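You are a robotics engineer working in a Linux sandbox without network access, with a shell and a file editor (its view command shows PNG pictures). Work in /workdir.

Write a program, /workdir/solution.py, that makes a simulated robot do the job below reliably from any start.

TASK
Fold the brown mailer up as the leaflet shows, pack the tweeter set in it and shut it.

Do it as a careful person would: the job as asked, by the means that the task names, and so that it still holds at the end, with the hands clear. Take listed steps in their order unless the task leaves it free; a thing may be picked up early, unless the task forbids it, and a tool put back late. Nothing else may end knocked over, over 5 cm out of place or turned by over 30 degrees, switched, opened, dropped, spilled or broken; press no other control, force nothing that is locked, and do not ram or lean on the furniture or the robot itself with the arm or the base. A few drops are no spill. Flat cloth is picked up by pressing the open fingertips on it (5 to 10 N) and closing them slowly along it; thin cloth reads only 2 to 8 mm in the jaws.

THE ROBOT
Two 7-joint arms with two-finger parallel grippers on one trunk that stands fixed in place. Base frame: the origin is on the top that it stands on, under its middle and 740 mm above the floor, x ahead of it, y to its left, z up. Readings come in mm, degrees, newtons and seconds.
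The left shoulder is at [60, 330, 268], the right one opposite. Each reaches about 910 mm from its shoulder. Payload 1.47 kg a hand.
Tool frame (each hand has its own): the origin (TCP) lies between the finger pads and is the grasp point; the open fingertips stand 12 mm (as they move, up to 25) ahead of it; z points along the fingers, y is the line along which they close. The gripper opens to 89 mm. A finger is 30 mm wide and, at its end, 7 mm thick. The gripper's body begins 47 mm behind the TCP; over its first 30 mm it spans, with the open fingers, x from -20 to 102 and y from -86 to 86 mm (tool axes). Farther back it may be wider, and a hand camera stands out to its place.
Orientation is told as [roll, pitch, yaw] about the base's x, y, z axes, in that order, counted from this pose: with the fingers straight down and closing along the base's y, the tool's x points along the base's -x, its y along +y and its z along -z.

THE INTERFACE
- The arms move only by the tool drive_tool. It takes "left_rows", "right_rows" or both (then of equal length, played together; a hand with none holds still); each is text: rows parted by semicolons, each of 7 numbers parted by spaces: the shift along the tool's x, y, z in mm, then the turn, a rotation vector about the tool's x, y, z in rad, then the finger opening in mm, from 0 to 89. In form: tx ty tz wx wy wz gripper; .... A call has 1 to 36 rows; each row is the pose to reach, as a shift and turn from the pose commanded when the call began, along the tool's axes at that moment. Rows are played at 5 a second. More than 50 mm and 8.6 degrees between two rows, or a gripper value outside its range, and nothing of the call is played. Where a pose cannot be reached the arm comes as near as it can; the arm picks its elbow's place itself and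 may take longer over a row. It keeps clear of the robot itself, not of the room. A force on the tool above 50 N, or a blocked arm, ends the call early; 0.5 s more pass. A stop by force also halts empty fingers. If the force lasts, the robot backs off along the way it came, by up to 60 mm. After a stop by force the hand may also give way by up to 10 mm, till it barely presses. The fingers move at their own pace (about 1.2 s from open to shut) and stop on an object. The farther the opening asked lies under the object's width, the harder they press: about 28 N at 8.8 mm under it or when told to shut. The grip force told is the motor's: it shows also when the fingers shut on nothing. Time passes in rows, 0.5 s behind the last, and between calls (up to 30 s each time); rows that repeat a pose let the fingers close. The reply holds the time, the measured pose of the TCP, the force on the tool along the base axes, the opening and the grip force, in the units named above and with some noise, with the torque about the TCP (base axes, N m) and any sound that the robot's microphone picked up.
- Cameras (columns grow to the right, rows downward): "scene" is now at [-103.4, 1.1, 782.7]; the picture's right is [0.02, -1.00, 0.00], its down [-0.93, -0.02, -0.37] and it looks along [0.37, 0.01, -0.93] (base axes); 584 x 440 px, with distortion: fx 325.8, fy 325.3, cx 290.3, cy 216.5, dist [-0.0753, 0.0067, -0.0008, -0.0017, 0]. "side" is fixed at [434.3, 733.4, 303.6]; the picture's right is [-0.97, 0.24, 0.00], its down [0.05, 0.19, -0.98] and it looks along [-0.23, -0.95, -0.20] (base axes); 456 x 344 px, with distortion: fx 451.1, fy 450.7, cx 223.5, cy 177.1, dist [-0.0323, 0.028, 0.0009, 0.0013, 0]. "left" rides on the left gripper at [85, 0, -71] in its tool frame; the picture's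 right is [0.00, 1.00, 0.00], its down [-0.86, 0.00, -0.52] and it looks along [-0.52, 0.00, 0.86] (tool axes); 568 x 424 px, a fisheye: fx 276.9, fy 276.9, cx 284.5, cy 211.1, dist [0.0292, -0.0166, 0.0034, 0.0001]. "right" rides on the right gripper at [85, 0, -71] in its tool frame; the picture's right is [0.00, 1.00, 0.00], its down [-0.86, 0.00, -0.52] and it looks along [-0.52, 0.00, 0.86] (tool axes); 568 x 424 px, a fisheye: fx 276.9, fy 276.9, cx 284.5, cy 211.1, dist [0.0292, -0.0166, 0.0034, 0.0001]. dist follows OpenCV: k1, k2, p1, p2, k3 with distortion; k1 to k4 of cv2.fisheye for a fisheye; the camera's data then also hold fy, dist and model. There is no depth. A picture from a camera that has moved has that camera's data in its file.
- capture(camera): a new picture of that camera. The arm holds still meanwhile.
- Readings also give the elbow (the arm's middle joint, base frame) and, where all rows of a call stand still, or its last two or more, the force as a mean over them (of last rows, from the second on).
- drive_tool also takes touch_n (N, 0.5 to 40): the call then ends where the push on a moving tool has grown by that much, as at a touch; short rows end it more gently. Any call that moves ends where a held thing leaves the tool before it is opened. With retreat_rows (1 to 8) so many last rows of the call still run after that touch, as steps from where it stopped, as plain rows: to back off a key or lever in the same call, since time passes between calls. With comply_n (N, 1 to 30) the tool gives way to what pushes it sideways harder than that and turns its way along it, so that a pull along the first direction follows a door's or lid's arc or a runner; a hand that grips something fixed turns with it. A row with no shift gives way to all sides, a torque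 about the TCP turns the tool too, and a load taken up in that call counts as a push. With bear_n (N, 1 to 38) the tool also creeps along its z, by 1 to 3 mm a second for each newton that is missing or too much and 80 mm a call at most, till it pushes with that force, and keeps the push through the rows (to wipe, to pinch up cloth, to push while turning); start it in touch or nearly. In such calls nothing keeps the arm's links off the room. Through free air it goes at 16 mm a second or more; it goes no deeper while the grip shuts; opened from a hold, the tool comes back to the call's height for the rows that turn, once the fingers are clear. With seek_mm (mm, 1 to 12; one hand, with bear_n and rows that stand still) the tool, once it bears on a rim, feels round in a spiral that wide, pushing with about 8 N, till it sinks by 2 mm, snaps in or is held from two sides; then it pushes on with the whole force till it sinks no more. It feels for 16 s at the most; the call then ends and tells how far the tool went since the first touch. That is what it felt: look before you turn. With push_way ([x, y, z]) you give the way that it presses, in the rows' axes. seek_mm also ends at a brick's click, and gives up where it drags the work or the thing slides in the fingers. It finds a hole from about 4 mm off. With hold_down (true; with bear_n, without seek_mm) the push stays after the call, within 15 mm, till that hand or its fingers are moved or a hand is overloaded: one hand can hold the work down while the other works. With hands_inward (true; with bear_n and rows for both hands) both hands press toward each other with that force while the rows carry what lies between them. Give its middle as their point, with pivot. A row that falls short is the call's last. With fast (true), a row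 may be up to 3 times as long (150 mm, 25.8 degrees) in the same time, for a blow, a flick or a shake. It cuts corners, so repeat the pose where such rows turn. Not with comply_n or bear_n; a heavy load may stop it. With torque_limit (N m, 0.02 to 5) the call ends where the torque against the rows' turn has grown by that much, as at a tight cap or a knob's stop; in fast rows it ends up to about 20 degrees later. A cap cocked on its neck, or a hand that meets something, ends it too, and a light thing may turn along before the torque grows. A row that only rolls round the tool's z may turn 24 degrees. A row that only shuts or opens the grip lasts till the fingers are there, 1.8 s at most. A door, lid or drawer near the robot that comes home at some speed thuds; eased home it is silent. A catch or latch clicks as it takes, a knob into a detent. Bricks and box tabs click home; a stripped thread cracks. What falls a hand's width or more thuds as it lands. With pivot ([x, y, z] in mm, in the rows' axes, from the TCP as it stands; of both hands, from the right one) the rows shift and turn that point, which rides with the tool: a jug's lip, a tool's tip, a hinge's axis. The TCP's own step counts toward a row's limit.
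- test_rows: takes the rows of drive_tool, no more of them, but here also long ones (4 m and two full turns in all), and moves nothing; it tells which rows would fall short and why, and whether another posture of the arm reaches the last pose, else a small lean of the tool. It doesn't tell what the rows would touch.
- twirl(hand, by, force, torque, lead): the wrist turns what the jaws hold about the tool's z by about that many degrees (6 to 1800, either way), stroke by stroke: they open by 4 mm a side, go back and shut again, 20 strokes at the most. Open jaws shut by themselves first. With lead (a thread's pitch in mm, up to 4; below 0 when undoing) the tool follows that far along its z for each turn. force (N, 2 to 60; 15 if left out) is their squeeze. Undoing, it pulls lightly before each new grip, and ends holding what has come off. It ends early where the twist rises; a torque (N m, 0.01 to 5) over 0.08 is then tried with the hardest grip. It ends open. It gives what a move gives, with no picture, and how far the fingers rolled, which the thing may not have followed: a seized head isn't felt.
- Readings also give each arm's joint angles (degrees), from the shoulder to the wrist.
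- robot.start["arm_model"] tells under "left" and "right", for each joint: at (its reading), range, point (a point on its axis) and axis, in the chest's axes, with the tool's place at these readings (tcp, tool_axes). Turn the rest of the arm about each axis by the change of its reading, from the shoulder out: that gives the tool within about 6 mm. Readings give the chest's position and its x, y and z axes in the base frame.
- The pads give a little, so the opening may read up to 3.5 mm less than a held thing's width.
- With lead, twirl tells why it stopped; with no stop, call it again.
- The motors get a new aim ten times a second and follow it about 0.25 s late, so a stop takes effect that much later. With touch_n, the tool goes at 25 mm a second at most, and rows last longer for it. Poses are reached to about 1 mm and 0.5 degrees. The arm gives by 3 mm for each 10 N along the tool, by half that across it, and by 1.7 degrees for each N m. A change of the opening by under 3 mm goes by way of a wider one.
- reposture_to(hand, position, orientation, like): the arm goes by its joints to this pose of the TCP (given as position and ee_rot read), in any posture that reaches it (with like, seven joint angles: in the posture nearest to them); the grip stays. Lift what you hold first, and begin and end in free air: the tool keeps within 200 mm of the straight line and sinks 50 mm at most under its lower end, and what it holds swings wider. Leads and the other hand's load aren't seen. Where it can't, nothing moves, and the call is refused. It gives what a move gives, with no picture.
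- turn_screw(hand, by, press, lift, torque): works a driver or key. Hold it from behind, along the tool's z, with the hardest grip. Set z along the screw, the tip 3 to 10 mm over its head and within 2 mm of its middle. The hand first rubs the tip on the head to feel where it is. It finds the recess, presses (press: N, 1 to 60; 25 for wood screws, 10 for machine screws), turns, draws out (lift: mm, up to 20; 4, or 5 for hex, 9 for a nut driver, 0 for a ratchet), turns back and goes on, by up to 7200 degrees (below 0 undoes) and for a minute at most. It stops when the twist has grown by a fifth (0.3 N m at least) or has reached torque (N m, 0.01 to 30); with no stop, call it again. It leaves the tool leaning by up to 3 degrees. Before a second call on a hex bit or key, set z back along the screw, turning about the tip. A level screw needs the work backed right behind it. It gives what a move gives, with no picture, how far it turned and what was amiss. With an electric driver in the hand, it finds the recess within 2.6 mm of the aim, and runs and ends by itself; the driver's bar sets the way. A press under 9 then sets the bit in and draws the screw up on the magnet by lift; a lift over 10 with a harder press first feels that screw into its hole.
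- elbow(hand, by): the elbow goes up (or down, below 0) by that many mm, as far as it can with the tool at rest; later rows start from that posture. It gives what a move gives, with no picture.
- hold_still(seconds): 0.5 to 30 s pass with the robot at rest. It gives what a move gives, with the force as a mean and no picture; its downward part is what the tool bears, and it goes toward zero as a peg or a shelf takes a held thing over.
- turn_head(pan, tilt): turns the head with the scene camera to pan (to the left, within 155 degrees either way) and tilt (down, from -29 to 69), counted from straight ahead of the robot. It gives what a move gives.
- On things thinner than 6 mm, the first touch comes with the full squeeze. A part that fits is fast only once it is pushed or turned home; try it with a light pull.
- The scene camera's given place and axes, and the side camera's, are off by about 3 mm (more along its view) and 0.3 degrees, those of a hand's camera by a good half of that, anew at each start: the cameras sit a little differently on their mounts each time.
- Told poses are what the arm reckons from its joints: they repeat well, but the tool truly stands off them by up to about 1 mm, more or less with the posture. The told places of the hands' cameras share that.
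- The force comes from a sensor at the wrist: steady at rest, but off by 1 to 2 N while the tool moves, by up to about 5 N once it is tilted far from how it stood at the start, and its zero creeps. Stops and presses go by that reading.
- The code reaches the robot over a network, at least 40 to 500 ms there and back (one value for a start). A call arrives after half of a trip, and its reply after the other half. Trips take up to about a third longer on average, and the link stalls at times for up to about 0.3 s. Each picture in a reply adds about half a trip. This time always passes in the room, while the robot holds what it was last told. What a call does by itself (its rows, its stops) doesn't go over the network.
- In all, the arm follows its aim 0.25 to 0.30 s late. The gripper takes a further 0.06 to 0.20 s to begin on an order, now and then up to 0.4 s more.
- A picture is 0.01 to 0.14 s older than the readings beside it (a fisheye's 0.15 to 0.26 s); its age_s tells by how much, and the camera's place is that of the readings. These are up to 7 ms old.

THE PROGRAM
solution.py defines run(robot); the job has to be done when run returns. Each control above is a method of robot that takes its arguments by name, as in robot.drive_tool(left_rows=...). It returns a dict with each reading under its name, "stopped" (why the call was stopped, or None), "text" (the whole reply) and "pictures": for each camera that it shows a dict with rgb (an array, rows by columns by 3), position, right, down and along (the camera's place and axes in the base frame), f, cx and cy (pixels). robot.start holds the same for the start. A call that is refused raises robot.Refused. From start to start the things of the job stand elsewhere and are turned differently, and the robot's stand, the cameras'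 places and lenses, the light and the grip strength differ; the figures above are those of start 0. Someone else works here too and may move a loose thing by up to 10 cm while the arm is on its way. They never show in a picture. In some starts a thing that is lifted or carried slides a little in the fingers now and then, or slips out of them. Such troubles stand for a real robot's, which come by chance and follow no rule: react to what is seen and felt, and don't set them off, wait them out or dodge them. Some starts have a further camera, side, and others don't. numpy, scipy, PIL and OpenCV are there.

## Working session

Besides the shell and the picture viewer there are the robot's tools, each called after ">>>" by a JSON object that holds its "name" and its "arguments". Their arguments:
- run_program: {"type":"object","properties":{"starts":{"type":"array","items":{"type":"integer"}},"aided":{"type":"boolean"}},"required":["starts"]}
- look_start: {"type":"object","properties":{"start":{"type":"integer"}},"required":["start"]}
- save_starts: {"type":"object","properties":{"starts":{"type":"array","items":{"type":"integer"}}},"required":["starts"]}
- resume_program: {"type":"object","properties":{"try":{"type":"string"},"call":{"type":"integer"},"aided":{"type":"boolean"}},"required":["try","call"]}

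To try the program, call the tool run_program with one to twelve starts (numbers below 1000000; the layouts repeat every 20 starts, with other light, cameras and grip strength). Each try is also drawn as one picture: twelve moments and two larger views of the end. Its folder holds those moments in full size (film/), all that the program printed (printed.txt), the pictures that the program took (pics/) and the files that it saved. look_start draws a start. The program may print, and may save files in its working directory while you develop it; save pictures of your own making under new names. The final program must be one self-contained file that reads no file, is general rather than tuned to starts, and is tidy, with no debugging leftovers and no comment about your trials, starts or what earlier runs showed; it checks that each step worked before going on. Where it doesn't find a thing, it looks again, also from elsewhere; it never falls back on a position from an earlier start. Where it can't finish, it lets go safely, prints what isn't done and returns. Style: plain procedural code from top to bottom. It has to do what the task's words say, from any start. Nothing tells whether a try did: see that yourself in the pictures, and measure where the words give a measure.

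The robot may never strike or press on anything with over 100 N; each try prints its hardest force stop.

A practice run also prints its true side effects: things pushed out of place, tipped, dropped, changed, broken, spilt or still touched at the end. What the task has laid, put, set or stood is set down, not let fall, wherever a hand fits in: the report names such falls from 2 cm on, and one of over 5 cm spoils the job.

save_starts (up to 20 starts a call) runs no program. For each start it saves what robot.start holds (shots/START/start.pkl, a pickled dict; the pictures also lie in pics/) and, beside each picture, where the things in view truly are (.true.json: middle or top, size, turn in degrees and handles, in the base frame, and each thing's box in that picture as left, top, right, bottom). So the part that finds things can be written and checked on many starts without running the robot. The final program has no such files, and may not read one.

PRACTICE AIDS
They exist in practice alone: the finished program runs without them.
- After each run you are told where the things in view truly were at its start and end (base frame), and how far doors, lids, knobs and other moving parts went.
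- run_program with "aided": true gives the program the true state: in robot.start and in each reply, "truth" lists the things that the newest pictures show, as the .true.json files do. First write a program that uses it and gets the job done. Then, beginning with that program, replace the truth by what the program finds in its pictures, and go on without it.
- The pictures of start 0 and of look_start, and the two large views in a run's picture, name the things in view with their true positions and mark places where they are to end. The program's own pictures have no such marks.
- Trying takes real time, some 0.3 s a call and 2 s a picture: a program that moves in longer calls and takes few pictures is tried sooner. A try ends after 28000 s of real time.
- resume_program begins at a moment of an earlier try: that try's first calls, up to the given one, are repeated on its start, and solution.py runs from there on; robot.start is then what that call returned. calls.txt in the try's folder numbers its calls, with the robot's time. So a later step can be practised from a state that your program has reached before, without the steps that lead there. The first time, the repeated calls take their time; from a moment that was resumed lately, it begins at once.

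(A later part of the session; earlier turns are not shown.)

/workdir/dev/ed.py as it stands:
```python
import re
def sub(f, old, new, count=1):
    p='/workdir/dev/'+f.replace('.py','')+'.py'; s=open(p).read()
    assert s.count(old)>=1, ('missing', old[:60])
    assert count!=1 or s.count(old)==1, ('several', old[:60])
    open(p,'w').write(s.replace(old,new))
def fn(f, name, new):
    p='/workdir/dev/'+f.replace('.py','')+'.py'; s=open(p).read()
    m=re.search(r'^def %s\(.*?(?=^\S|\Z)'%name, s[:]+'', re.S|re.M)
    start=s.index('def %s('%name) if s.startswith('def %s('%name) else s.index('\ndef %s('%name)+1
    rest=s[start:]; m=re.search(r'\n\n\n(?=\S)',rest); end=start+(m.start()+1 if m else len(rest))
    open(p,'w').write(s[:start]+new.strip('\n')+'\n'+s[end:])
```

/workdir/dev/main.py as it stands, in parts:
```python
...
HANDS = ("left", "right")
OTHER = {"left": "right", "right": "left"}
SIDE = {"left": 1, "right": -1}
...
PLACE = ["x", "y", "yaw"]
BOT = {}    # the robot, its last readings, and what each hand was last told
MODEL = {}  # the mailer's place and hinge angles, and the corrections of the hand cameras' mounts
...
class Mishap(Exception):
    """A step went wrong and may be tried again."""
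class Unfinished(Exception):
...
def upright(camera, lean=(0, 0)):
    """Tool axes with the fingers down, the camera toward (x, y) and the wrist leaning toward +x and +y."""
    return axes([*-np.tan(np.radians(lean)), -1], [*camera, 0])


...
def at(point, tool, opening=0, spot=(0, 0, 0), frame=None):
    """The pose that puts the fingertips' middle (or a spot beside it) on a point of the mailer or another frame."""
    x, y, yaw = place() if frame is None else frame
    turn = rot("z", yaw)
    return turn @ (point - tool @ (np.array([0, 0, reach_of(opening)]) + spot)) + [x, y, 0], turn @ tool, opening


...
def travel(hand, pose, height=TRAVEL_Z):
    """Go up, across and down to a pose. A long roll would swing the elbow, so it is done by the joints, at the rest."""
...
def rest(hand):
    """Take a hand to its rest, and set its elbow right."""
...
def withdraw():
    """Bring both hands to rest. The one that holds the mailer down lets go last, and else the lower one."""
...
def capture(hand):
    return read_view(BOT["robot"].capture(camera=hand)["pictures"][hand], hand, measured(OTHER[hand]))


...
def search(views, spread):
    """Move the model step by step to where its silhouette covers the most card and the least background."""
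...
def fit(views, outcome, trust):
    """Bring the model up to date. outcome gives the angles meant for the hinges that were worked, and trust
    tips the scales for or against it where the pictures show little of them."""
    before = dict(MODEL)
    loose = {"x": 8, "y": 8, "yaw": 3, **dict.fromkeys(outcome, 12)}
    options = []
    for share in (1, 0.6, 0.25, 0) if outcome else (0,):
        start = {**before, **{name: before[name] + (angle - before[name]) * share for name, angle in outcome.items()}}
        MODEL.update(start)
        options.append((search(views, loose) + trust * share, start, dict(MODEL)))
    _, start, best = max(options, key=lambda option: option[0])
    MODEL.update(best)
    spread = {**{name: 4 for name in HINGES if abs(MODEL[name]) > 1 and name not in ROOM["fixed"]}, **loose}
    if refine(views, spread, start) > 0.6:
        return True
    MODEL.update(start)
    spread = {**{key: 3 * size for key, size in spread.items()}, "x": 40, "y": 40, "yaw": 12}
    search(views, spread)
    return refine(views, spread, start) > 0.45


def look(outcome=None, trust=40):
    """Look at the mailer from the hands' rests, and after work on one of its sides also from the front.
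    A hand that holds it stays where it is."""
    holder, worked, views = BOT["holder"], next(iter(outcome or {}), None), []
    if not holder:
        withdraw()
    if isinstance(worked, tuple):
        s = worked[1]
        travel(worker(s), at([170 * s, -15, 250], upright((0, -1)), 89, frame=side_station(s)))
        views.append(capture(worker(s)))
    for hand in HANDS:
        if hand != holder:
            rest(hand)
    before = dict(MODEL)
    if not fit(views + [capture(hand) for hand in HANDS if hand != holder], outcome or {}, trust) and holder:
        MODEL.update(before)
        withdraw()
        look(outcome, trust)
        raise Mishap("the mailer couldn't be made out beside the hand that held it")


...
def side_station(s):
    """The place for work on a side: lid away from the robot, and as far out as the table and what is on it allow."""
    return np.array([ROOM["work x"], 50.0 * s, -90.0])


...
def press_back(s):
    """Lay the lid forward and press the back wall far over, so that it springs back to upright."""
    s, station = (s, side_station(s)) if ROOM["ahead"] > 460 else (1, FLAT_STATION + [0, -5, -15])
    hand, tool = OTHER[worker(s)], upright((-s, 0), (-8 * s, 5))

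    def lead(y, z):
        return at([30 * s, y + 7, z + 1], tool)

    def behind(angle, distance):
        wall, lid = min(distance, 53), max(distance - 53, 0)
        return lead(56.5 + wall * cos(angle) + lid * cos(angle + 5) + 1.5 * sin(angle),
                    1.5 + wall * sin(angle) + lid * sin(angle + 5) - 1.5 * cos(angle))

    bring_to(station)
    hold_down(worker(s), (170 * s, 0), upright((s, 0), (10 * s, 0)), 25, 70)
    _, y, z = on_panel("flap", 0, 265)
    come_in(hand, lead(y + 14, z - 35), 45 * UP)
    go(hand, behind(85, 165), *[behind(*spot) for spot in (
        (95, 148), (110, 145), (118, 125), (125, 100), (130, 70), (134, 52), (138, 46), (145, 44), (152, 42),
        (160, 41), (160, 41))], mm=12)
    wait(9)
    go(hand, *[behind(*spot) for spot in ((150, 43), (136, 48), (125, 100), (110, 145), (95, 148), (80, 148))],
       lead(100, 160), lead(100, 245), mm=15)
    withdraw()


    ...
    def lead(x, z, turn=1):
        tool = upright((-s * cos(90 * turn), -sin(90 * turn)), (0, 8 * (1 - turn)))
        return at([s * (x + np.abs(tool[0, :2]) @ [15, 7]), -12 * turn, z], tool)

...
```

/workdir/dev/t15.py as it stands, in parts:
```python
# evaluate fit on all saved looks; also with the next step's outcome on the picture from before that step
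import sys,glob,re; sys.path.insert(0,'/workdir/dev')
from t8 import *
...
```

View /workdir/v.png

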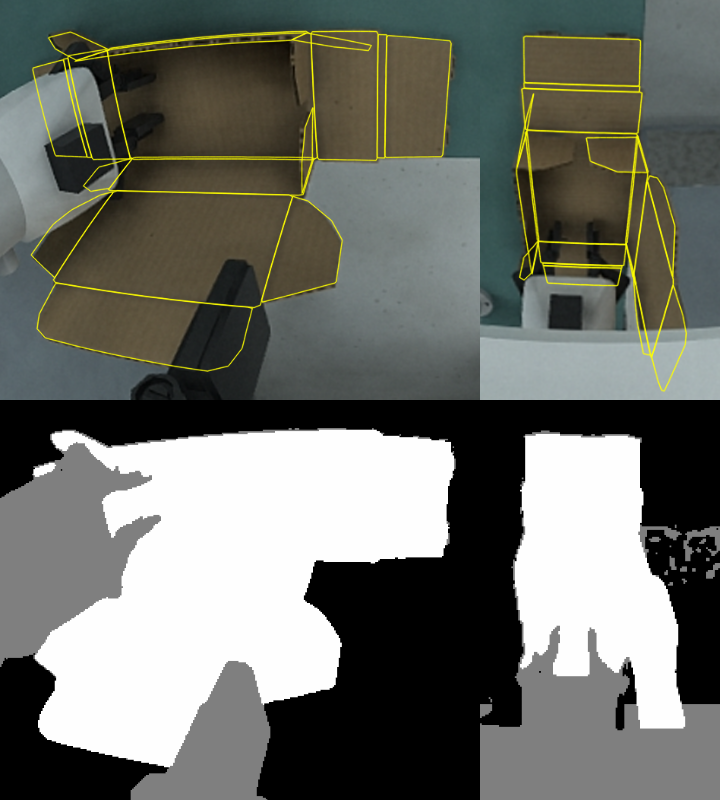

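```bash
cd /workdir; for r in 066_start15 066_start16 066_start10 066_start3; do stat -c '%y %n' runs/$r/solution.py runs/$r/view_00{08,09,10,11}.pkl runs/$r/film.png 2>/dev/null | cut -c12-19,36-; done; python3 - <<'E'
import sys; sys.path.insert(0,'/workdir/dev')
from ed import *
fn('p2','look','''
def look(outcome=None, trust=250):
    """Look at the mailer from the hands' rests, and also from the front once it has its lid away from the robot.
    A hand that holds it stays where it is."""
    holder, views, before = BOT["holder"], [], dict(MODEL)
    if not holder:
        withdraw()
    for hand in [OTHER[holder]] if holder else HANDS:
        if MODEL["yaw"] < -60:
            travel(hand, at([-170 * SIDE[hand], -15, 250], upright((0, -1)), 89, frame=side_station(-SIDE[hand])))
            views.append(capture(hand))
        rest(hand)
        views.append(capture(hand))
    if not fit(views, outcome or {}, trust) and holder:
        MODEL.update(before)
        withdraw()
        look(outcome, trust)
        raise Mishap("the mailer couldn't be made out beside the hand that held it")
''')
sub('p2','''    for share in (1, 0.6, 0.25, 0) if outcome else (0,):
        start = {**before, **{name: before[name] + (angle - before[name]) * share for name, angle in outcome.items()}}
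        MODEL.update(start)
        options.append((search(views, loose) + trust * share, start, dict(MODEL)))
    _, start, best = max(options, key=lambda option: option[0])
''','''    best = before
    for share in (1, 0.6, 0.25, 0, 1) if outcome else (0,):
        start = {**before, **{name: before[name] + (angle - before[name]) * share for name, angle in outcome.items()}}
        MODEL.update(start, **{key: best[key] for key in PLACE})
        options.append((search(views, loose) + trust * share, start, dict(MODEL)))
        _, start, best = max(options, key=lambda option: option[0])
''')
sub('p4','lead(y + 14, z - 35)','lead(y + 28, z - 35)')
sub('p4','ROOM["ahead"] > 460','ROOM["ahead"] > 530')
E
cat dev/p[0-9].py > dev/main.py; sed -i 's/trust=40/trust=250/' dev/t15.py; time OMP_NUM_THREADS=1 python3 dev/t15.py '06[26]' | grep -v "top-\?1': (\(8[0-9]\|90\), \(7[0-9]\|80\))}$"
```

```text
06:35:40 runs/066_start15/solution.py
06:36:14 runs/066_start15/view_0010.pkl
06:36:16 runs/066_start15/view_0011.pkl
00:00:00 runs/066_start15/film.png
06:35:40 runs/066_start16/solution.py
06:36:11 runs/066_start16/view_0010.pkl
06:36:14 runs/066_start16/view_0011.pkl
00:00:00 runs/066_start16/film.png
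06:35:40 runs/066_start10/solution.py
06:36:14 runs/066_start10/view_0010.pkl
06:36:16 runs/066_start10/view_0011.pkl
00:00:00 runs/066_start10/film.png
06:35:40 runs/066_start3/solution.py
06:36:13 runs/066_start3/view_0010.pkl
06:36:15 runs/066_start3/view_0011.pkl
00:00:00 runs/066_start3/film.png
POS 196 pose err mean 1.59 angle err mean 4.32
  062_start10 495  1.4 {'top-1': (39, 55), 'inner-1': (62, 35)}
  062_start10 520  3.4 {'outer-1': (82, 50), 'top-1': (80, 24), 'inner-1': (99, 56)}
  062_start10 540  2.0 {'outer-1': (85, 52), 'top-1': (80, 31), 'inner-1': (98, 70)}
  062_start15 527  2.1 {'inner-1': (65, 32)}
  062_start15 554  2.6 {'outer-1': (89, 48), 'top-1': (80, 18), 'inner-1': (98, 62)}
  062_start15 575  10.7 {'frontear-': (90, 72), 'backear-1': (89, 79), 'outer-1': (90, 40), 'top-1': (80, 26), 'inner-1': (98, 39)}
  062_start19 247  1.2 {'lid': (12, 1)}
  062_start19 316  9.0 {}
  066_start10 229  0.7 {'lid': (13, 1)}
  066_start15 359  1.7 {'backear1': (83, 93)}
  066_start15 373  2.1 {'backear1': (83, 93)}
  066_start15 402  1.3 {'backear1': (83, 93)}
  066_start15 420  1.1 {'backear1': (83, 93)}
  066_start15 555  4.6 {'backear1': (82, 92)}
  066_start16 289  7.4 {'front': (92, 82), 'backear-1': (-8, -21)}
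NEG 38 pose err mean 2.09 angle err mean 22.57
  062_start10 284  1.8 {'backear-1': (85, -12)}
  062_start10 343  2.7 {'backear1': (85, -12)}
  062_start10 503  2.6 {'outer-1': (82, 50), 'top-1': (80, 55), 'inner-1': (98, 35)}
  062_start10 520  3.0 {'outer-1': (82, 50), 'top-1': (80, 24), 'inner-1': (98, 56)}
  062_start15 393  1.3 {'backear1': (85, -13)}
  062_start15 536  1.5 {'outer-1': (87, 51), 'inner-1': (98, 32)}
  062_start15 554  1.7 {'outer-1': (89, 48), 'top-1': (80, 18), 'inner-1': (98, 62)}
  062_start19 300  1.7 {'backear-1': (85, -11)}
  062_start19 356  4.4 {'backear1': (85, -11)}
  062_start19 396  8.1 {}
  062_start19 475  9.3 {}
  062_start19 529  2.5 {'wing-1': (95, 0)}
  062_start19 548  1.1 {'wing1': (95, -1)}
real	0m36.001s
user	1m9.444s
sys	0m0.634s
```

```bash
cd /workdir; for r in 066_start15 066_start16 066_start10 066_start3; do ls -l --time-style=full-iso runs/$r/view_*.pkl | tail -1 | awk '{print $7, $9}'; done; dev/mk
```

```text
07:34:09.019984066 runs/066_start15/view_0759.pkl
07:28:27.270983216 runs/066_start16/view_0736.pkl
07:23:17.491312440 runs/066_start10/view_0643.pkl
07:26:02.008019814 runs/066_start3/view_0689.pkl
```

```bash
cd /workdir; for r in runs/06[0-2]_*; do echo $r $(ls -l --time-style=full-iso $r/view_*.pkl | sed -n '1p;$p' | awk '{print substr($7,1,8), substr($9,length($9)-7,4)}'); done; nproc
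```

```text
runs/060_start10 03:41:41 0004 03:56:10 0303
runs/060_start16 03:41:41 0004 03:48:24 0156
runs/060_start19 03:41:18 0004 04:06:46 0505
runs/060_start3 03:41:16 0004 04:20:12 0682
runs/060_start5 03:41:16 0004 04:18:50 0610
runs/060_start7 03:41:15 0004 04:14:03 0555
runs/061_start0 04:41:53 0004 04:58:08 0332
runs/061_start10 04:41:30 0004 04:56:56 0317
runs/061_start15 04:41:30 0004 04:45:04 0078
runs/061_start16 04:41:30 0004 04:42:21 0029
runs/061_start19 04:41:53 0004 04:59:23 0378
runs/061_start8 04:41:30 0004 04:55:01 0291
runs/062_start10 05:05:39 0004 05:36:41 0540
runs/062_start15 05:05:39 0004 05:38:54 0575
runs/062_start16 05:05:40 0004 05:24:43 0380
runs/062_start19 05:05:40 0004 05:43:11 0630
2
```

```bash
cd /workdir; dev/mk; grep -c "_ASSIST = True" solution.py; grep -n "trust=250" solution.py
```

```text
0
660:def look(outcome=None, trust=250):
```

>>> {"name": "run_program", "arguments": {"starts": [100,101,102,104,106,108,109,111,113,114,117,118], "aided": true}}

```text
start 100: the program ran to its end; ended at 1728 s after 728 calls; force stops 0; side effects: none; picture: runs/067_start100/film.png
truly, at the start (base frame, mm): brown mailer middle [227.0, -166.0, 2.0], turned 115.0 degrees; tweeter set middle [171.0, 163.0, 19.0], turned -160.0 degrees; brown mailer inside top [223.0, -167.0, 3.0], turned 115.0 degrees; brown mailer left inner wall middle [304.0, -333.0, 2.0], turned to 0.0 degrees (shut 90.0, open 0.0); brown mailer left wall top middle [291.0, -306.0, 2.0], turned to 0.0 degrees (shut 90.0, open 0.0); brown mailer left front ear middle [351.0, -240.0, 2.0], turned to -0.0 degrees (shut 90.0, open 0.0); brown mailer left outer wall middle [279.0, -279.0, 2.0], turned to -0.0 degrees (shut 90.0, open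 0.0); brown mailer left back ear middle [202.0, -309.0, 2.0], turned to 0.0 degrees (shut 90.0, open 0.0); brown mailer front wall middle [302.0, -131.0, 2.0], turned to 0.0 degrees (shut 90.0, open 0.0); brown mailer right front ear middle [251.0, -23.0, 2.0], turned to -0.0 degrees (shut 90.0, open 0.0); brown mailer left lid wing middle [120.0, -331.0, 2.0], turned to 0.0 degrees (shut 90.0, open 0.0); brown mailer back wall middle [151.0, -200.0, 2.0], turned to -0.0 degrees (shut 90.0, open 0.0); brown mailer right outer wall middle [174.0, -52.0, 2.0], turned to -0.0 degrees (shut 90.0, open 0.0); brown mailer right wall top middle [162.0, -25.0, 2.0], turned to 0.0 degrees (shut 90.0, open 0.0)
truly, at the end (base frame, mm): brown mailer middle [272.0, -45.0, 2.0], turned -92.0 degrees; tweeter set middle [270.0, -45.0, 22.0], turned -92.0 degrees; brown mailer inside top [276.0, -45.0, 3.0], turned -92.0 degrees; brown mailer right wall top middle [268.0, -140.0, 55.0], turned to 80.3 degrees (shut 90.0, open 0.0); brown mailer right back ear middle [301.0, -141.0, 28.0], turned to 89.5 degrees (shut 90.0, open 0.0); brown mailer right outer wall middle [268.0, -143.0, 28.0], turned to 89.5 degrees (shut 90.0, open 0.0); brown mailer right lid wing middle [271.0, -130.0, 33.0], turned to 94.4 degrees (shut 90.0, open 0.0); brown mailer right inner wall middle [268.0, -136.0, 30.0], turned to 98.8 degrees (shut 90.0, open 0.0); brown mailer right front ear middle [236.0, -139.0, 27.0], turned to 89.5 degrees (shut 90.0, open 0.0); brown mailer left wall top middle [275.0, 50.0, 55.0], turned to 80.8 degrees (shut 90.0, open 0.0); brown mailer lid middle [275.0, -45.0, 53.0], turned to 94.1 degrees (shut 90.0, open 0.0); brown mailer left outer wall middle [276.0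, 54.0, 28.0], turned to 89.5 degrees (shut 90.0, open 0.0); brown mailer left back ear middle [308.0, 49.0, 28.0], turned to 89.5 degrees (shut 90.0, open 0.0); brown mailer left inner wall middle [275.0, 46.0, 30.0], turned to 98.3 degrees (shut 90.0, open 0.0); brown mailer left lid wing middle [278.0, 39.0, 34.0], turned to 97.4 degrees (shut 90.0, open 0.0); brown mailer back wall middle [329.0, -47.0, 28.0], turned to 87.8 degrees (shut 90.0, open 0.0)
truly, parts that move: brown mailer left inner wall turns from 90 (shut) to 0 (open) degrees: 0 at the start, -0.3 to 109.2 on the way, 98.3 at the end; brown mailer left wall top turns from 90 (shut) to 0 (open) degrees: 0 at the start, -0.6 to 98.2 on the way, 80.8 at the end; brown mailer left front ear turns from 90 (shut) to 0 (open) degrees: -0 at the start, -52.4 to 148.5 on the way, 89.5 at the end; brown mailer left outer wall turns from 90 (shut) to 0 (open) degrees: -0 at the start, -0 to 90.5 on the way, 89.5 at the end; brown mailer left back ear turns from 90 (shut) to 0 (open) degrees: 0 at the start, -25.2 to 151 on the way, 89.5 at the end; brown mailer front wall turns from 90 (shut) to 0 (open) degrees: 0 at the start, 0 to 152.8 on the way, 90.3 at the end; brown mailer right front ear turns from 90 (shut) to 0 (open) degrees: -0 at the start, -52.4 to 149.1 on the way, 89.5 at the end; brown mailer left lid wing turns from 90 (shut) to 0 (open) degrees: 0 at the start, -1.1 to 166 on the way, 97.4 at the end
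The tweeter set is packed and the mailer is shut.

start 101: the program ran to its end; ended at 1685 s after 742 calls; force stops 0; side effects: none; picture: runs/067_start101/film.png
truly, at the start (base frame, mm): brown mailer middle [199.0, -104.0, 2.0], turned 103.0 degrees; tweeter set middle [203.0, 166.0, 19.0], turned -177.0 degrees; brown mailer inside top [196.0, -105.0, 3.0], turned 103.0 degrees; brown mailer right front ear middle [252.0, 31.0, 2.0], turned to -0.0 degrees (shut 90.0, open 0.0); brown mailer left front ear middle [306.0, -202.0, 2.0], turned to -0.0 degrees (shut 90.0, open 0.0); brown mailer left inner wall middle [241.0, -283.0, 2.0], turned to 0.0 degrees (shut 90.0, open 0.0); brown mailer front wall middle [280.0, -85.0, 2.0], turned to 0.0 degrees (shut 90.0, open 0.0); brown mailer left wall top middle [234.0, -255.0, 2.0], turned to 0.0 degrees (shut 90.0, open 0.0); brown mailer left outer wall middle [228.0, -226.0, 2.0], turned to -0.0 degrees (shut 90.0, open 0.0); brown mailer right wall top middle [165.0, 47.0, 2.0], turned to 0.0 degrees (shut 90.0, open 0.0); brown mailer right outer wall middle [171.0, 18.0, 2.0], turned to -0.0 degrees (shut 90.0, open 0.0); brown mailer right inner wall middle [158.0, 76.0, 2.0], turned to 0.0 degrees (shut 90.0, open 0.0); brown mailer left back ear middle [147.0, -239.0, 2.0], turned to 0.0 degrees (shut 90.0, open 0.0)
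truly, at the end (base frame, mm): brown mailer middle [280.0, -44.0, 2.0], turned -92.0 degrees; tweeter set middle [279.0, -40.0, 22.0], turned 88.0 degrees; brown mailer inside top [284.0, -45.0, 3.0], turned -92.0 degrees; brown mailer right wall top middle [277.0, -140.0, 55.0], turned to 80.1 degrees (shut 90.0, open 0.0); brown mailer right outer wall middle [277.0, -143.0, 28.0], turned to 89.5 degrees (shut 90.0, open 0.0); brown mailer right back ear middle [310.0, -141.0, 28.0], turned to 89.5 degrees (shut 90.0, open 0.0); brown mailer right inner wall middle [277.0, -136.0, 30.0], turned to 99.0 degrees (shut 90.0, open 0.0); brown mailer right lid wing middle [281.0, -130.0, 33.0], turned to 95.0 degrees (shut 90.0, open 0.0); brown mailer right front ear middle [245.0, -138.0, 27.0], turned to 89.5 degrees (shut 90.0, open 0.0); brown mailer left wall top middle [284.0, 51.0, 55.0], turned to 80.1 degrees (shut 90.0, open 0.0); brown mailer lid middle [284.0, -45.0, 52.0], turned to 95.1 degrees (shut 90.0, open 0.0); brown mailer left outer wall middle [284.0, 54.0, 28.0], turned to 89.5 degrees (shut 90.0, open 0.0); brown mailer left back ear middle [317.0, 49.0, 28.0], turned to 89.5 degrees (shut 90.0, open 0.0); brown mailer left inner wall middle [284.0, 47.0, 30.0], turned to 99.0 degrees (shut 90.0, open 0.0); brown mailer left lid wing middle [287.0, 41.0, 33.0], turned to 93.2 degrees (shut 90.0, open 0.0); brown mailer left front ear middle [252.0, 52.0, 27.0], turned to 89.5 degrees (shut 90.0, open 0.0)
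truly, parts that move: brown mailer right front ear turns from 90 (shut) to 0 (open) degrees: -0 at the start, -54.1 to 150.4 on the way, 89.5 at the end; brown mailer left front ear turns from 90 (shut) to 0 (open) degrees: -0 at the start, -54.1 to 149.8 on the way, 89.5 at the end; brown mailer left inner wall turns from 90 (shut) to 0 (open) degrees: 0 at the start, -0.3 to 109.2 on the way, 99 at the end; brown mailer front wall turns from 90 (shut) to 0 (open) degrees: 0 at the start, 0 to 153.3 on the way, 90.2 at the end; brown mailer left wall top turns from 90 (shut) to 0 (open) degrees: 0 at the start, -0.5 to 98.3 on the way, 80.1 at the end; brown mailer left outer wall turns from 90 (shut) to 0 (open) degrees: -0 at the start, -0 to 90.5 on the way, 89.5 at the end; brown mailer right wall top turns from 90 (shut) to 0 (open) degrees: 0 at the start, 0 to 98.2 on the way, 80.1 at the end; brown mailer right outer wall turns from 90 (shut) to 0 (open) degrees: -0 at the start, -0.4 to 90.5 on the way, 89.5 at the end
The tweeter set is packed and the mailer is shut.

start 102: the program ran to its end; ended at 1786 s after 792 calls; force stops 1, the hardest at 50 N; side effects: none; picture: runs/067_start102/film.png
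truly, at the start (base frame, mm): brown mailer middle [188.0, -150.0, 2.0], turned 104.0 degrees; tweeter set middle [218.0, 144.0, 19.0], turned 36.0 degrees; brown mailer inside top [184.0, -151.0, 3.0], turned 104.0 degrees; brown mailer right front ear middle [238.0, -14.0, 2.0], turned to -0.0 degrees (shut 90.0, open 0.0); brown mailer front wall middle [268.0, -130.0, 2.0], turned to 0.0 degrees (shut 90.0, open 0.0); brown mailer right outer wall middle [157.0, -29.0, 2.0], turned to -0.0 degrees (shut 90.0, open 0.0); brown mailer right wall top middle [150.0, 0.0, 2.0], turned to 0.0 degrees (shut 90.0, open 0.0); brown mailer right inner wall middle [143.0, 28.0, 2.0], turned to 0.0 degrees (shut 90.0, open 0.0); brown mailer left inner wall middle [233.0, -329.0, 2.0], turned to 0.0 degrees (shut 90.0, open 0.0); brown mailer left front ear middle [297.0, -246.0, 2.0], turned to -0.0 degrees (shut 90.0, open 0.0); brown mailer left wall top middle [226.0, -301.0, 2.0], turned to 0.0 degrees (shut 90.0, open 0.0); brown mailer left outer wall middle [219.0, -272.0, 2.0], turned to -0.0 degrees (shut 90.0, open 0.0)
truly, at the end (base frame, mm): brown mailer middle [275.0, -48.0, 2.0], turned -90.0 degrees; tweeter set middle [271.0, -46.0, 22.0], turned -90.0 degrees; brown mailer inside top [279.0, -48.0, 3.0], turned -90.0 degrees; brown mailer right wall top middle [275.0, -143.0, 55.0], turned to 80.6 degrees (shut 90.0, open 0.0); brown mailer right outer wall middle [275.0, -146.0, 28.0], turned to 89.5 degrees (shut 90.0, open 0.0); brown mailer right back ear middle [307.0, -143.0, 28.0], turned to 89.5 degrees (shut 90.0, open 0.0); brown mailer right lid wing middle [278.0, -133.0, 33.0], turned to 94.1 degrees (shut 90.0, open 0.0); brown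 mailer right inner wall middle [275.0, -139.0, 30.0], turned to 98.5 degrees (shut 90.0, open 0.0); brown mailer right front ear middle [243.0, -143.0, 27.0], turned to 89.5 degrees (shut 90.0, open 0.0); brown mailer left wall top middle [275.0, 48.0, 55.0], turned to 80.2 degrees (shut 90.0, open 0.0); brown mailer lid middle [279.0, -48.0, 52.0], turned to 95.0 degrees (shut 90.0, open 0.0); brown mailer left outer wall middle [275.0, 51.0, 28.0], turned to 89.5 degrees (shut 90.0, open 0.0); brown mailer left back ear middle [308.0, 47.0, 28.0], turned to 89.5 degrees (shut 90.0, open 0.0); brown mailer back wall middle [333.0, -48.0, 28.0], turned to 87.4 degrees (shut 90.0, open 0.0); brown mailer left inner wall middle [275.0, 44.0, 30.0], turned to 98.9 degrees (shut 90.0, open 0.0); brown mailer left front ear middle [244.0, 48.0, 27.0], turned to 89.5 degrees (shut 90.0, open 0.0)
truly, parts that move: brown mailer right front ear turns from 90 (shut) to 0 (open) degrees: -0 at the start, -50.2 to 149.9 on the way, 89.5 at the end; brown mailer front wall turns from 90 (shut) to 0 (open) degrees: 0 at the start, 0 to 152.2 on the way, 90.5 at the end; brown mailer right outer wall turns from 90 (shut) to 0 (open) degrees: -0 at the start, -0.1 to 90.5 on the way, 89.5 at the end; brown mailer right wall top turns from 90 (shut) to 0 (open) degrees: 0 at the start, 0 to 98 on the way, 80.6 at the end; brown mailer right inner wall turns from 90 (shut) to 0 (open) degrees: 0 at the start, -0.5 to 109.7 on the way, 98.5 at the end; brown mailer left inner wall turns from 90 (shut) to 0 (open) degrees: 0 at the start, -0.6 to 110.3 on the way, 98.9 at the end; brown mailer left front ear turns from 90 (shut) to 0 (open) degrees: -0 at the start, -50.2 to 150.1 on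 the way, 89.5 at the end; brown mailer left wall top turns from 90 (shut) to 0 (open) degrees: 0 at the start, -0.6 to 98.2 on the way, 80.2 at the end
The tweeter set is packed and the mailer is shut.

start 104: the program ran to its end; ended at 1599 s after 753 calls; force stops 0; side effects: none; picture: runs/067_start104/film.png
truly, at the start (base frame, mm): brown mailer middle [279.0, -168.0, 2.0], turned 80.0 degrees; tweeter set middle [155.0, 154.0, 19.0], turned 138.0 degrees; brown mailer inside top [275.0, -168.0, 3.0], turned 80.0 degrees; brown mailer left front ear middle [338.0, -301.0, 2.0], turned to -0.0 degrees (shut 90.0, open 0.0); brown mailer right front ear middle [381.0, -65.0, 2.0], turned to -0.0 degrees (shut 90.0, open 0.0); brown mailer right inner wall middle [312.0, 13.0, 2.0], turned to 0.0 degrees (shut 90.0, open 0.0); brown mailer front wall middle [361.0, -183.0, 2.0], turned to 0.0 degrees (shut 90.0, open 0.0); brown mailer right wall top middle [307.0, -16.0, 2.0], turned to 0.0 degrees (shut 90.0, open 0.0); brown mailer left outer wall middle [257.0, -291.0, 2.0], turned to -0.0 degrees (shut 90.0, open 0.0); brown mailer left wall top middle [251.0, -321.0, 2.0], turned to 0.0 degrees (shut 90.0, open 0.0); brown mailer left inner wall middle [246.0, -349.0, 2.0], turned to 0.0 degrees (shut 90.0, open 0.0); brown mailer right outer wall middle [302.0, -45.0, 2.0], turned to -0.0 degrees (shut 90.0, open 0.0); brown mailer left back ear middle [177.0, -271.0, 2.0], turned to 0.0 degrees (shut 90.0, open 0.0); brown mailer right back ear middle [220.0, -36.0, 2.0], turned to 0.0 degrees (shut 90.0, open 0.0); brown mailer back wall middle [197.0, -153.0, 2.0], turned to -0.0 degrees (shut 90.0, open 0.0); brown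 mailer left lid wing middle [97.0, -243.0, 2.0], turned to 0.0 degrees (shut 90.0, open 0.0)
truly, at the end (base frame, mm): brown mailer middle [273.0, -48.0, 2.0], turned -92.0 degrees; tweeter set middle [271.0, -47.0, 22.0], turned -91.0 degrees; brown mailer inside top [277.0, -48.0, 3.0], turned -92.0 degrees; brown mailer right wall top middle [270.0, -143.0, 55.0], turned to 80.7 degrees (shut 90.0, open 0.0); brown mailer right outer wall middle [270.0, -146.0, 28.0], turned to 89.5 degrees (shut 90.0, open 0.0); brown mailer right back ear middle [303.0, -144.0, 28.0], turned to 89.5 degrees (shut 90.0, open 0.0); brown mailer right lid wing middle [274.0, -133.0, 33.0], turned to 94.4 degrees (shut 90.0, open 0.0); brown mailer right inner wall middle [271.0, -139.0, 30.0], turned to 98.4 degrees (shut 90.0, open 0.0); brown mailer right front ear middle [239.0, -142.0, 27.0], turned to 89.5 degrees (shut 90.0, open 0.0); brown mailer left wall top middle [276.0, 48.0, 55.0], turned to 80.4 degrees (shut 90.0, open 0.0); brown mailer lid middle [277.0, -48.0, 53.0], turned to 94.4 degrees (shut 90.0, open 0.0); brown mailer left outer wall middle [276.0, 51.0, 28.0], turned to 89.5 degrees (shut 90.0, open 0.0); brown mailer left back ear middle [309.0, 47.0, 28.0], turned to 89.5 degrees (shut 90.0, open 0.0); brown mailer back wall middle [331.0, -49.0, 28.0], turned to 87.6 degrees (shut 90.0, open 0.0); brown mailer left inner wall middle [276.0, 44.0, 30.0], turned to 98.8 degrees (shut 90.0, open 0.0); brown mailer left lid wing middle [279.0, 39.0, 33.0], turned to 91.3 degrees (shut 90.0, open 0.0)
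truly, parts that move: brown mailer left front ear turns from 90 (shut) to 0 (open) degrees: -0 at the start, -51.6 to 147.3 on the way, 89.5 at the end; brown mailer right front ear turns from 90 (shut) to 0 (open) degrees: -0 at the start, -51.6 to 146.8 on the way, 89.5 at the end; brown mailer right inner wall turns from 90 (shut) to 0 (open) degrees: 0 at the start, -0.7 to 109.9 on the way, 98.4 at the end; brown mailer front wall turns from 90 (shut) to 0 (open) degrees: 0 at the start, 0 to 152.6 on the way, 90.5 at the end; brown mailer right wall top turns from 90 (shut) to 0 (open) degrees: 0 at the start, 0 to 98.1 on the way, 80.7 at the end; brown mailer left outer wall turns from 90 (shut) to 0 (open) degrees: -0 at the start, -0 to 90.5 on the way, 89.5 at the end; brown mailer left wall top turns from 90 (shut) to 0 (open) degrees: 0 at the start, -0.6 to 98.2 on the way, 80.4 at the end; brown mailer left inner wall turns from 90 (shut) to 0 (open) degrees: 0 at the start, 0 to 110.2 on the way, 98.8 at the end
The tweeter set is packed and the mailer is shut.

start 106: the program ran to its end; ended at 1587 s after 694 calls; force stops 0; side effects: none; picture: runs/067_start106/film.png
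truly, at the start (base frame, mm): brown mailer middle [216.0, -187.0, 2.0], turned 79.0 degrees; tweeter set middle [219.0, 189.0, 19.0], turned -170.0 degrees; brown mailer inside top [212.0, -187.0, 3.0], turned 79.0 degrees; brown mailer right front ear middle [320.0, -86.0, 2.0], turned to -0.0 degrees (shut 90.0, open 0.0); brown mailer right inner wall middle [253.0, -7.0, 2.0], turned to 0.0 degrees (shut 90.0, open 0.0); brown mailer right wall top middle [247.0, -35.0, 2.0], turned to 0.0 degrees (shut 90.0, open 0.0); brown mailer left front ear middle [273.0, -321.0, 2.0], turned to -0.0 degrees (shut 90.0, open 0.0); brown mailer right outer wall middle [241.0, -65.0, 2.0], turned to -0.0 degrees (shut 90.0, open 0.0); brown mailer front wall middle [298.0, -204.0, 2.0], turned to 0.0 degrees (shut 90.0, open 0.0); brown mailer left inner wall middle [180.0, -368.0, 2.0], turned to 0.0 degrees (shut 90.0, open 0.0); brown mailer left wall top middle [186.0, -339.0, 2.0], turned to 0.0 degrees (shut 90.0, open 0.0); brown mailer left outer wall middle [192.0, -310.0, 2.0], turned to -0.0 degrees (shut 90.0, open 0.0); brown mailer right back ear middle [160.0, -54.0, 2.0], turned to 0.0 degrees (shut 90.0, open 0.0)
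truly, at the end (base frame, mm): brown mailer middle [273.0, -48.0, 2.0], turned -92.0 degrees; tweeter set middle [273.0, -45.0, 22.0], turned 89.0 degrees; brown mailer inside top [277.0, -48.0, 3.0], turned -92.0 degrees; brown mailer right wall top middle [271.0, -143.0, 55.0], turned to 80.7 degrees (shut 90.0, open 0.0); brown mailer right outer wall middle [271.0, -147.0, 28.0], turned to 89.5 degrees (shut 90.0, open 0.0); brown mailer right back ear middle [304.0, -144.0, 28.0], turned to 89.5 degrees (shut 90.0, open 0.0); brown mailer right lid wing middle [274.0, -133.0, 33.0], turned to 95.3 degrees (shut 90.0, open 0.0); brown mailer right inner wall middle [271.0, -140.0, 30.0], turned to 98.4 degrees (shut 90.0, open 0.0); brown mailer right front ear middle [239.0, -142.0, 27.0], turned to 89.5 degrees (shut 90.0, open 0.0); brown mailer left wall top middle [276.0, 47.0, 55.0], turned to 80.6 degrees (shut 90.0, open 0.0); brown mailer lid middle [277.0, -48.0, 52.0], turned to 95.0 degrees (shut 90.0, open 0.0); brown mailer left outer wall middle [276.0, 50.0, 28.0], turned to 89.5 degrees (shut 90.0, open 0.0); brown mailer back wall middle [331.0, -50.0, 28.0], turned to 87.4 degrees (shut 90.0, open 0.0); brown mailer left back ear middle [309.0, 46.0, 28.0], turned to 89.5 degrees (shut 90.0, open 0.0); brown mailer left inner wall middle [276.0, 43.0, 30.0], turned to 98.5 degrees (shut 90.0, open 0.0); brown mailer left lid wing middle [279.0, 38.0, 33.0], turned to 92.7 degrees (shut 90.0, open 0.0)
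truly, parts that move: brown mailer right front ear turns from 90 (shut) to 0 (open) degrees: -0 at the start, -52.7 to 149 on the way, 89.5 at the end; brown mailer right inner wall turns from 90 (shut) to 0 (open) degrees: 0 at the start, -1.2 to 109.8 on the way, 98.4 at the end; brown mailer right wall top turns from 90 (shut) to 0 (open) degrees: 0 at the start, 0 to 98.1 on the way, 80.7 at the end; brown mailer left front ear turns from 90 (shut) to 0 (open) degrees: -0 at the start, -52.7 to 147.6 on the way, 89.5 at the end; brown mailer right outer wall turns from 90 (shut) to 0 (open) degrees: -0 at the start, -0 to 90.5 on the way, 89.5 at the end; brown mailer front wall turns from 90 (shut) to 0 (open) degrees: 0 at the start, 0 to 152.9 on the way, 90.2 at the end; brown mailer left inner wall turns from 90 (shut) to 0 (open) degrees: 0 at the start, -0.3 to 109.2 on the way, 98.5 at the end; brown mailer left wall top turns from 90 (shut) to 0 (open) degrees: 0 at the start, -0.6 to 98.2 on the way, 80.6 at the end
The tweeter set is packed and the mailer is shut.

start 108: the program ran to its end; ended at 1774 s after 785 calls; force stops 1, the hardest at 50 N; side effects: none; picture: runs/067_start108/film.png
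truly, at the start (base frame, mm): brown mailer middle [182.0, -96.0, 2.0], turned 61.0 degrees; tweeter set middle [261.0, 292.0, 19.0], turned -55.0 degrees; brown mailer inside top [179.0, -94.0, 3.0], turned 61.0 degrees; brown mailer right inner wall middle [271.0, 66.0, 2.0], turned to 0.0 degrees (shut 90.0, open 0.0); brown mailer right wall top middle [257.0, 40.0, 2.0], turned to 0.0 degrees (shut 90.0, open 0.0); brown mailer front wall middle [255.0, -135.0, 2.0], turned to 0.0 degrees (shut 90.0, open 0.0); brown mailer right front ear middle [311.0, -30.0, 2.0], turned to -0.0 degrees (shut 90.0, open 0.0); brown mailer right outer wall middle [242.0, 14.0, 2.0], turned to -0.0 degrees (shut 90.0, open 0.0); brown mailer left front ear middle [197.0, -240.0, 2.0], turned to -0.0 degrees (shut 90.0, open 0.0); brown mailer right back ear middle [168.0, 48.0, 2.0], turned to 0.0 degrees (shut 90.0, open 0.0); brown mailer left outer wall middle [122.0, -205.0, 2.0], turned to -0.0 degrees (shut 90.0, open 0.0); brown mailer right lid wing middle [88.0, 77.0, 2.0], turned to 0.0 degrees (shut 90.0, open 0.0); brown mailer left wall top middle [108.0, -232.0, 2.0], turned to 0.0 degrees (shut 90.0, open 0.0); brown mailer left inner wall middle [94.0, -257.0, 2.0], turned to 0.0 degrees (shut 90.0, open 0.0); brown mailer back wall middle [109.0, -56.0, 2.0], turned to -0.0 degrees (shut 90.0, open 0.0)
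truly, at the end (base frame, mm): brown mailer middle [275.0, -40.0, 2.0], turned -92.0 degrees; tweeter set middle [274.0, -36.0, 22.0], turned -92.0 degrees; brown mailer inside top [279.0, -40.0, 3.0], turned -92.0 degrees; brown mailer right wall top middle [272.0, -135.0, 55.0], turned to 80.6 degrees (shut 90.0, open 0.0); brown mailer right outer wall middle [272.0, -138.0, 28.0], turned to 89.5 degrees (shut 90.0, open 0.0); brown mailer right back ear middle [305.0, -136.0, 28.0], turned to 89.5 degrees (shut 90.0, open 0.0); brown mailer right inner wall middle [272.0, -131.0, 30.0], turned to 98.5 degrees (shut 90.0, open 0.0); brown mailer right lid wing middle [276.0, -125.0, 33.0], turned to 94.8 degrees (shut 90.0, open 0.0); brown mailer right front ear middle [240.0, -133.0, 27.0], turned to 89.5 degrees (shut 90.0, open 0.0); brown mailer left wall top middle [279.0, 56.0, 55.0], turned to 80.7 degrees (shut 90.0, open 0.0); brown mailer lid middle [279.0, -40.0, 52.0], turned to 94.9 degrees (shut 90.0, open 0.0); brown mailer left outer wall middle [279.0, 59.0, 28.0], turned to 89.5 degrees (shut 90.0, open 0.0); brown mailer left back ear middle [311.0, 54.0, 28.0], turned to 89.5 degrees (shut 90.0, open 0.0); brown mailer left inner wall middle [278.0, 52.0, 30.0], turned to 98.4 degrees (shut 90.0, open 0.0); brown mailer left lid wing middle [282.0, 45.0, 33.0], turned to 95.7 degrees (shut 90.0, open 0.0); brown mailer left front ear middle [247.0, 57.0, 27.0], turned to 89.5 degrees (shut 90.0, open 0.0)
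truly, parts that move: brown mailer right inner wall turns from 90 (shut) to 0 (open) degrees: 0 at the start, -1 to 109.8 on the way, 98.5 at the end; brown mailer right wall top turns from 90 (shut) to 0 (open) degrees: 0 at the start, 0 to 98.2 on the way, 80.6 at the end; brown mailer front wall turns from 90 (shut) to 0 (open) degrees: 0 at the start, 0 to 152 on the way, 90.1 at the end; brown mailer right front ear turns from 90 (shut) to 0 (open) degrees: -0 at the start, -49.3 to 148.5 on the way, 89.5 at the end; brown mailer right outer wall turns from 90 (shut) to 0 (open) degrees: -0 at the start, -0 to 90.5 on the way, 89.5 at the end; brown mailer left front ear turns from 90 (shut) to 0 (open) degrees: -0 at the start, -49.3 to 147.9 on the way, 89.5 at the end; brown mailer right back ear turns from 90 (shut) to 0 (open) degrees: 0 at the start, -27.9 to 150.3 on the way, 89.5 at the end; brown mailer left outer wall turns from 90 (shut) to 0 (open) degrees: -0 at the start, -0 to 90.5 on the way, 89.5 at the end
The tweeter set is packed and the mailer is shut.

start 109: the program ran to its end; ended at 1876 s after 746 calls; force stops 0; side effects: none; picture: runs/067_start109/film.png
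truly, at the start (base frame, mm): brown mailer middle [218.0, -128.0, 2.0], turned 109.0 degrees; tweeter set middle [257.0, 106.0, 19.0], turned 138.0 degrees; brown mailer inside top [214.0, -130.0, 3.0], turned 109.0 degrees; brown mailer left front ear middle [334.0, -215.0, 2.0], turned to -0.0 degrees (shut 90.0, open 0.0); brown mailer right front ear middle [256.0, 11.0, 2.0], turned to -0.0 degrees (shut 90.0, open 0.0); brown mailer left inner wall middle [278.0, -303.0, 2.0], turned to 0.0 degrees (shut 90.0, open 0.0); brown mailer left wall top middle [268.0, -275.0, 2.0], turned to 0.0 degrees (shut 90.0, open 0.0); brown mailer front wall middle [296.0, -101.0, 2.0], turned to 0.0 degrees (shut 90.0, open 0.0); brown mailer left outer wall middle [259.0, -247.0, 2.0], turned to -0.0 degrees (shut 90.0, open 0.0); brown mailer right outer wall middle [177.0, -10.0, 2.0], turned to -0.0 degrees (shut 90.0, open 0.0); brown mailer right wall top middle [167.0, 18.0, 2.0], turned to 0.0 degrees (shut 90.0, open 0.0); brown mailer right inner wall middle [158.0, 46.0, 2.0], turned to 0.0 degrees (shut 90.0, open 0.0); brown mailer left back ear middle [180.0, -268.0, 2.0], turned to 0.0 degrees (shut 90.0, open 0.0); brown mailer right back ear middle [102.0, -42.0, 2.0], turned to 0.0 degrees (shut 90.0, open 0.0)
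truly, at the end (base frame, mm): brown mailer middle [273.0, -44.0, 2.0], turned -91.0 degrees; tweeter set middle [271.0, -44.0, 22.0], turned 89.0 degrees; brown mailer inside top [277.0, -44.0, 3.0], turned -91.0 degrees; brown mailer right wall top middle [272.0, -139.0, 55.0], turned to 80.7 degrees (shut 90.0, open 0.0); brown mailer right outer wall middle [272.0, -142.0, 28.0], turned to 89.5 degrees (shut 90.0, open 0.0); brown mailer right back ear middle [305.0, -139.0, 28.0], turned to 89.5 degrees (shut 90.0, open 0.0); brown mailer right lid wing middle [275.0, -128.0, 34.0], turned to 98.5 degrees (shut 90.0, open 0.0); brown mailer right inner wall middle [272.0, -135.0, 30.0], turned to 98.4 degrees (shut 90.0, open 0.0); brown mailer right front ear middle [240.0, -138.0, 27.0], turned to 89.5 degrees (shut 90.0, open 0.0); brown mailer left wall top middle [274.0, 52.0, 55.0], turned to 80.1 degrees (shut 90.0, open 0.0); brown mailer lid middle [277.0, -44.0, 53.0], turned to 94.2 degrees (shut 90.0, open 0.0); brown mailer left outer wall middle [274.0, 55.0, 28.0], turned to 89.5 degrees (shut 90.0, open 0.0); brown mailer left back ear middle [307.0, 51.0, 28.0], turned to 89.5 degrees (shut 90.0, open 0.0); brown mailer left inner wall middle [274.0, 48.0, 30.0], turned to 99.0 degrees (shut 90.0, open 0.0); brown mailer left lid wing middle [277.0, 41.0, 34.0], turned to 97.7 degrees (shut 90.0, open 0.0); brown mailer left front ear middle [243.0, 52.0, 27.0], turned to 89.5 degrees (shut 90.0, open 0.0)
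truly, parts that move: brown mailer left front ear turns from 90 (shut) to 0 (open) degrees: -0 at the start, -51.3 to 148 on the way, 89.5 at the end; brown mailer right front ear turns from 90 (shut) to 0 (open) degrees: -0 at the start, -51.3 to 149.3 on the way, 89.5 at the end; brown mailer left inner wall turns from 90 (shut) to 0 (open) degrees: 0 at the start, -0.5 to 110.4 on the way, 99 at the end; brown mailer left wall top turns from 90 (shut) to 0 (open) degrees: 0 at the start, -0.6 to 98.1 on the way, 80.1 at the end; brown mailer front wall turns from 90 (shut) to 0 (open) degrees: 0 at the start, 0 to 152.5 on the way, 90.1 at the end; brown mailer left outer wall turns from 90 (shut) to 0 (open) degrees: -0 at the start, -0 to 90.5 on the way, 89.5 at the end; brown mailer right outer wall turns from 90 (shut) to 0 (open) degrees: -0 at the start, -0 to 90.5 on the way, 89.5 at the end; brown mailer right wall top turns from 90 (shut) to 0 (open) degrees: 0 at the start, 0 to 98.1 on the way, 80.7 at the end
The tweeter set is packed and the mailer is shut.

start 111: the program ran to its end; ended at 1815 s after 830 calls; force stops 0; side effects: none; picture: runs/067_start111/film.png
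truly, at the start (base frame, mm): brown mailer middle [211.0, -103.0, 2.0], turned 53.0 degrees; tweeter set middle [241.0, 297.0, 19.0], turned 5.0 degrees; brown mailer inside top [208.0, -101.0, 3.0], turned 53.0 degrees; brown mailer right front ear middle [348.0, -56.0, 2.0], turned to -0.0 degrees (shut 90.0, open 0.0); brown mailer right inner wall middle [321.0, 44.0, 2.0], turned to 0.0 degrees (shut 90.0, open 0.0); brown mailer front wall middle [277.0, -153.0, 2.0], turned to 0.0 degrees (shut 90.0, open 0.0); brown mailer right wall top middle [303.0, 21.0, 2.0], turned to 0.0 degrees (shut 90.0, open 0.0); brown mailer right outer wall middle [286.0, -3.0, 2.0], turned to -0.0 degrees (shut 90.0, open 0.0); brown mailer left front ear middle [205.0, -248.0, 2.0], turned to -0.0 degrees (shut 90.0, open 0.0); brown mailer right back ear middle [217.0, 42.0, 2.0], turned to 0.0 degrees (shut 90.0, open 0.0); brown mailer left outer wall middle [136.0, -203.0, 2.0], turned to -0.0 degrees (shut 90.0, open 0.0); brown mailer right lid wing middle [141.0, 81.0, 2.0], turned to 0.0 degrees (shut 90.0, open 0.0); brown mailer back wall middle [144.0, -53.0, 2.0], turned to -0.0 degrees (shut 90.0, open 0.0); brown mailer left wall top middle [118.0, -227.0, 2.0], turned to 0.0 degrees (shut 90.0, open 0.0); brown mailer left inner wall middle [101.0, -251.0, 2.0], turned to 0.0 degrees (shut 90.0, open 0.0); brown mailer left back ear middle [74.0, -150.0, 2.0], turned to 0.0 degrees (shut 90.0, open 0.0)
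truly, at the end (base frame, mm): brown mailer middle [278.0, -38.0, 2.0], turned -93.0 degrees; tweeter set middle [278.0, -40.0, 22.0], turned 87.0 degrees; brown mailer inside top [282.0, -39.0, 3.0], turned -93.0 degrees; brown mailer right wall top middle [273.0, -133.0, 55.0], turned to 80.4 degrees (shut 90.0, open 0.0); brown mailer right back ear middle [307.0, -135.0, 29.0], turned to 89.5 degrees (shut 90.0, open 0.0); brown mailer right outer wall middle [273.0, -137.0, 28.0], turned to 89.5 degrees (shut 90.0, open 0.0); brown mailer right inner wall middle [273.0, -130.0, 30.0], turned to 98.7 degrees (shut 90.0, open 0.0); brown mailer right lid wing middle [279.0, -122.0, 34.0], turned to 99.8 degrees (shut 90.0, open 0.0); brown mailer right front ear middle [241.0, -132.0, 27.0], turned to 89.5 degrees (shut 90.0, open 0.0); brown mailer left wall top middle [284.0, 57.0, 55.0], turned to 80.5 degrees (shut 90.0, open 0.0); brown mailer lid middle [284.0, -39.0, 53.0], turned to 96.5 degrees (shut 90.0, open 0.0); brown mailer left outer wall middle [284.0, 60.0, 28.0], turned to 89.5 degrees (shut 90.0, open 0.0); brown mailer left back ear middle [317.0, 55.0, 29.0], turned to 89.5 degrees (shut 90.0, open 0.0); brown mailer left inner wall middle [283.0, 53.0, 30.0], turned to 98.7 degrees (shut 90.0, open 0.0); brown mailer left lid wing middle [288.0, 47.0, 33.0], turned to 93.9 degrees (shut 90.0, open 0.0); brown mailer left front ear middle [252.0, 58.0, 27.0], turned to 89.5 degrees (shut 90.0, open 0.0)
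truly, parts that move: brown mailer right front ear turns from 90 (shut) to 0 (open) degrees: -0 at the start, -56 to 148.3 on the way, 89.5 at the end; brown mailer right inner wall turns from 90 (shut) to 0 (open) degrees: 0 at the start, -0.1 to 109.8 on the way, 98.7 at the end; brown mailer front wall turns from 90 (shut) to 0 (open) degrees: 0 at the start, 0 to 153.9 on the way, 90.1 at the end; brown mailer right wall top turns from 90 (shut) to 0 (open) degrees: 0 at the start, 0 to 97.7 on the way, 80.4 at the end; brown mailer right outer wall turns from 90 (shut) to 0 (open) degrees: -0 at the start, -0 to 90.5 on the way, 89.5 at the end; brown mailer left front ear turns from 90 (shut) to 0 (open) degrees: -0 at the start, -56 to 147.2 on the way, 89.5 at the end; brown mailer right back ear turns from 90 (shut) to 0 (open) degrees: 0 at the start, -24.3 to 155.3 on the way, 89.5 at the end; brown mailer left outer wall turns from 90 (shut) to 0 (open) degrees: -0 at the start, -0 to 90.5 on the way, 89.5 at the end
The tweeter set is packed and the mailer is shut.

start 113: the program ran to its end; ended at 1866 s after 772 calls; force stops 0; side effects: none; picture: runs/067_start113/film.png
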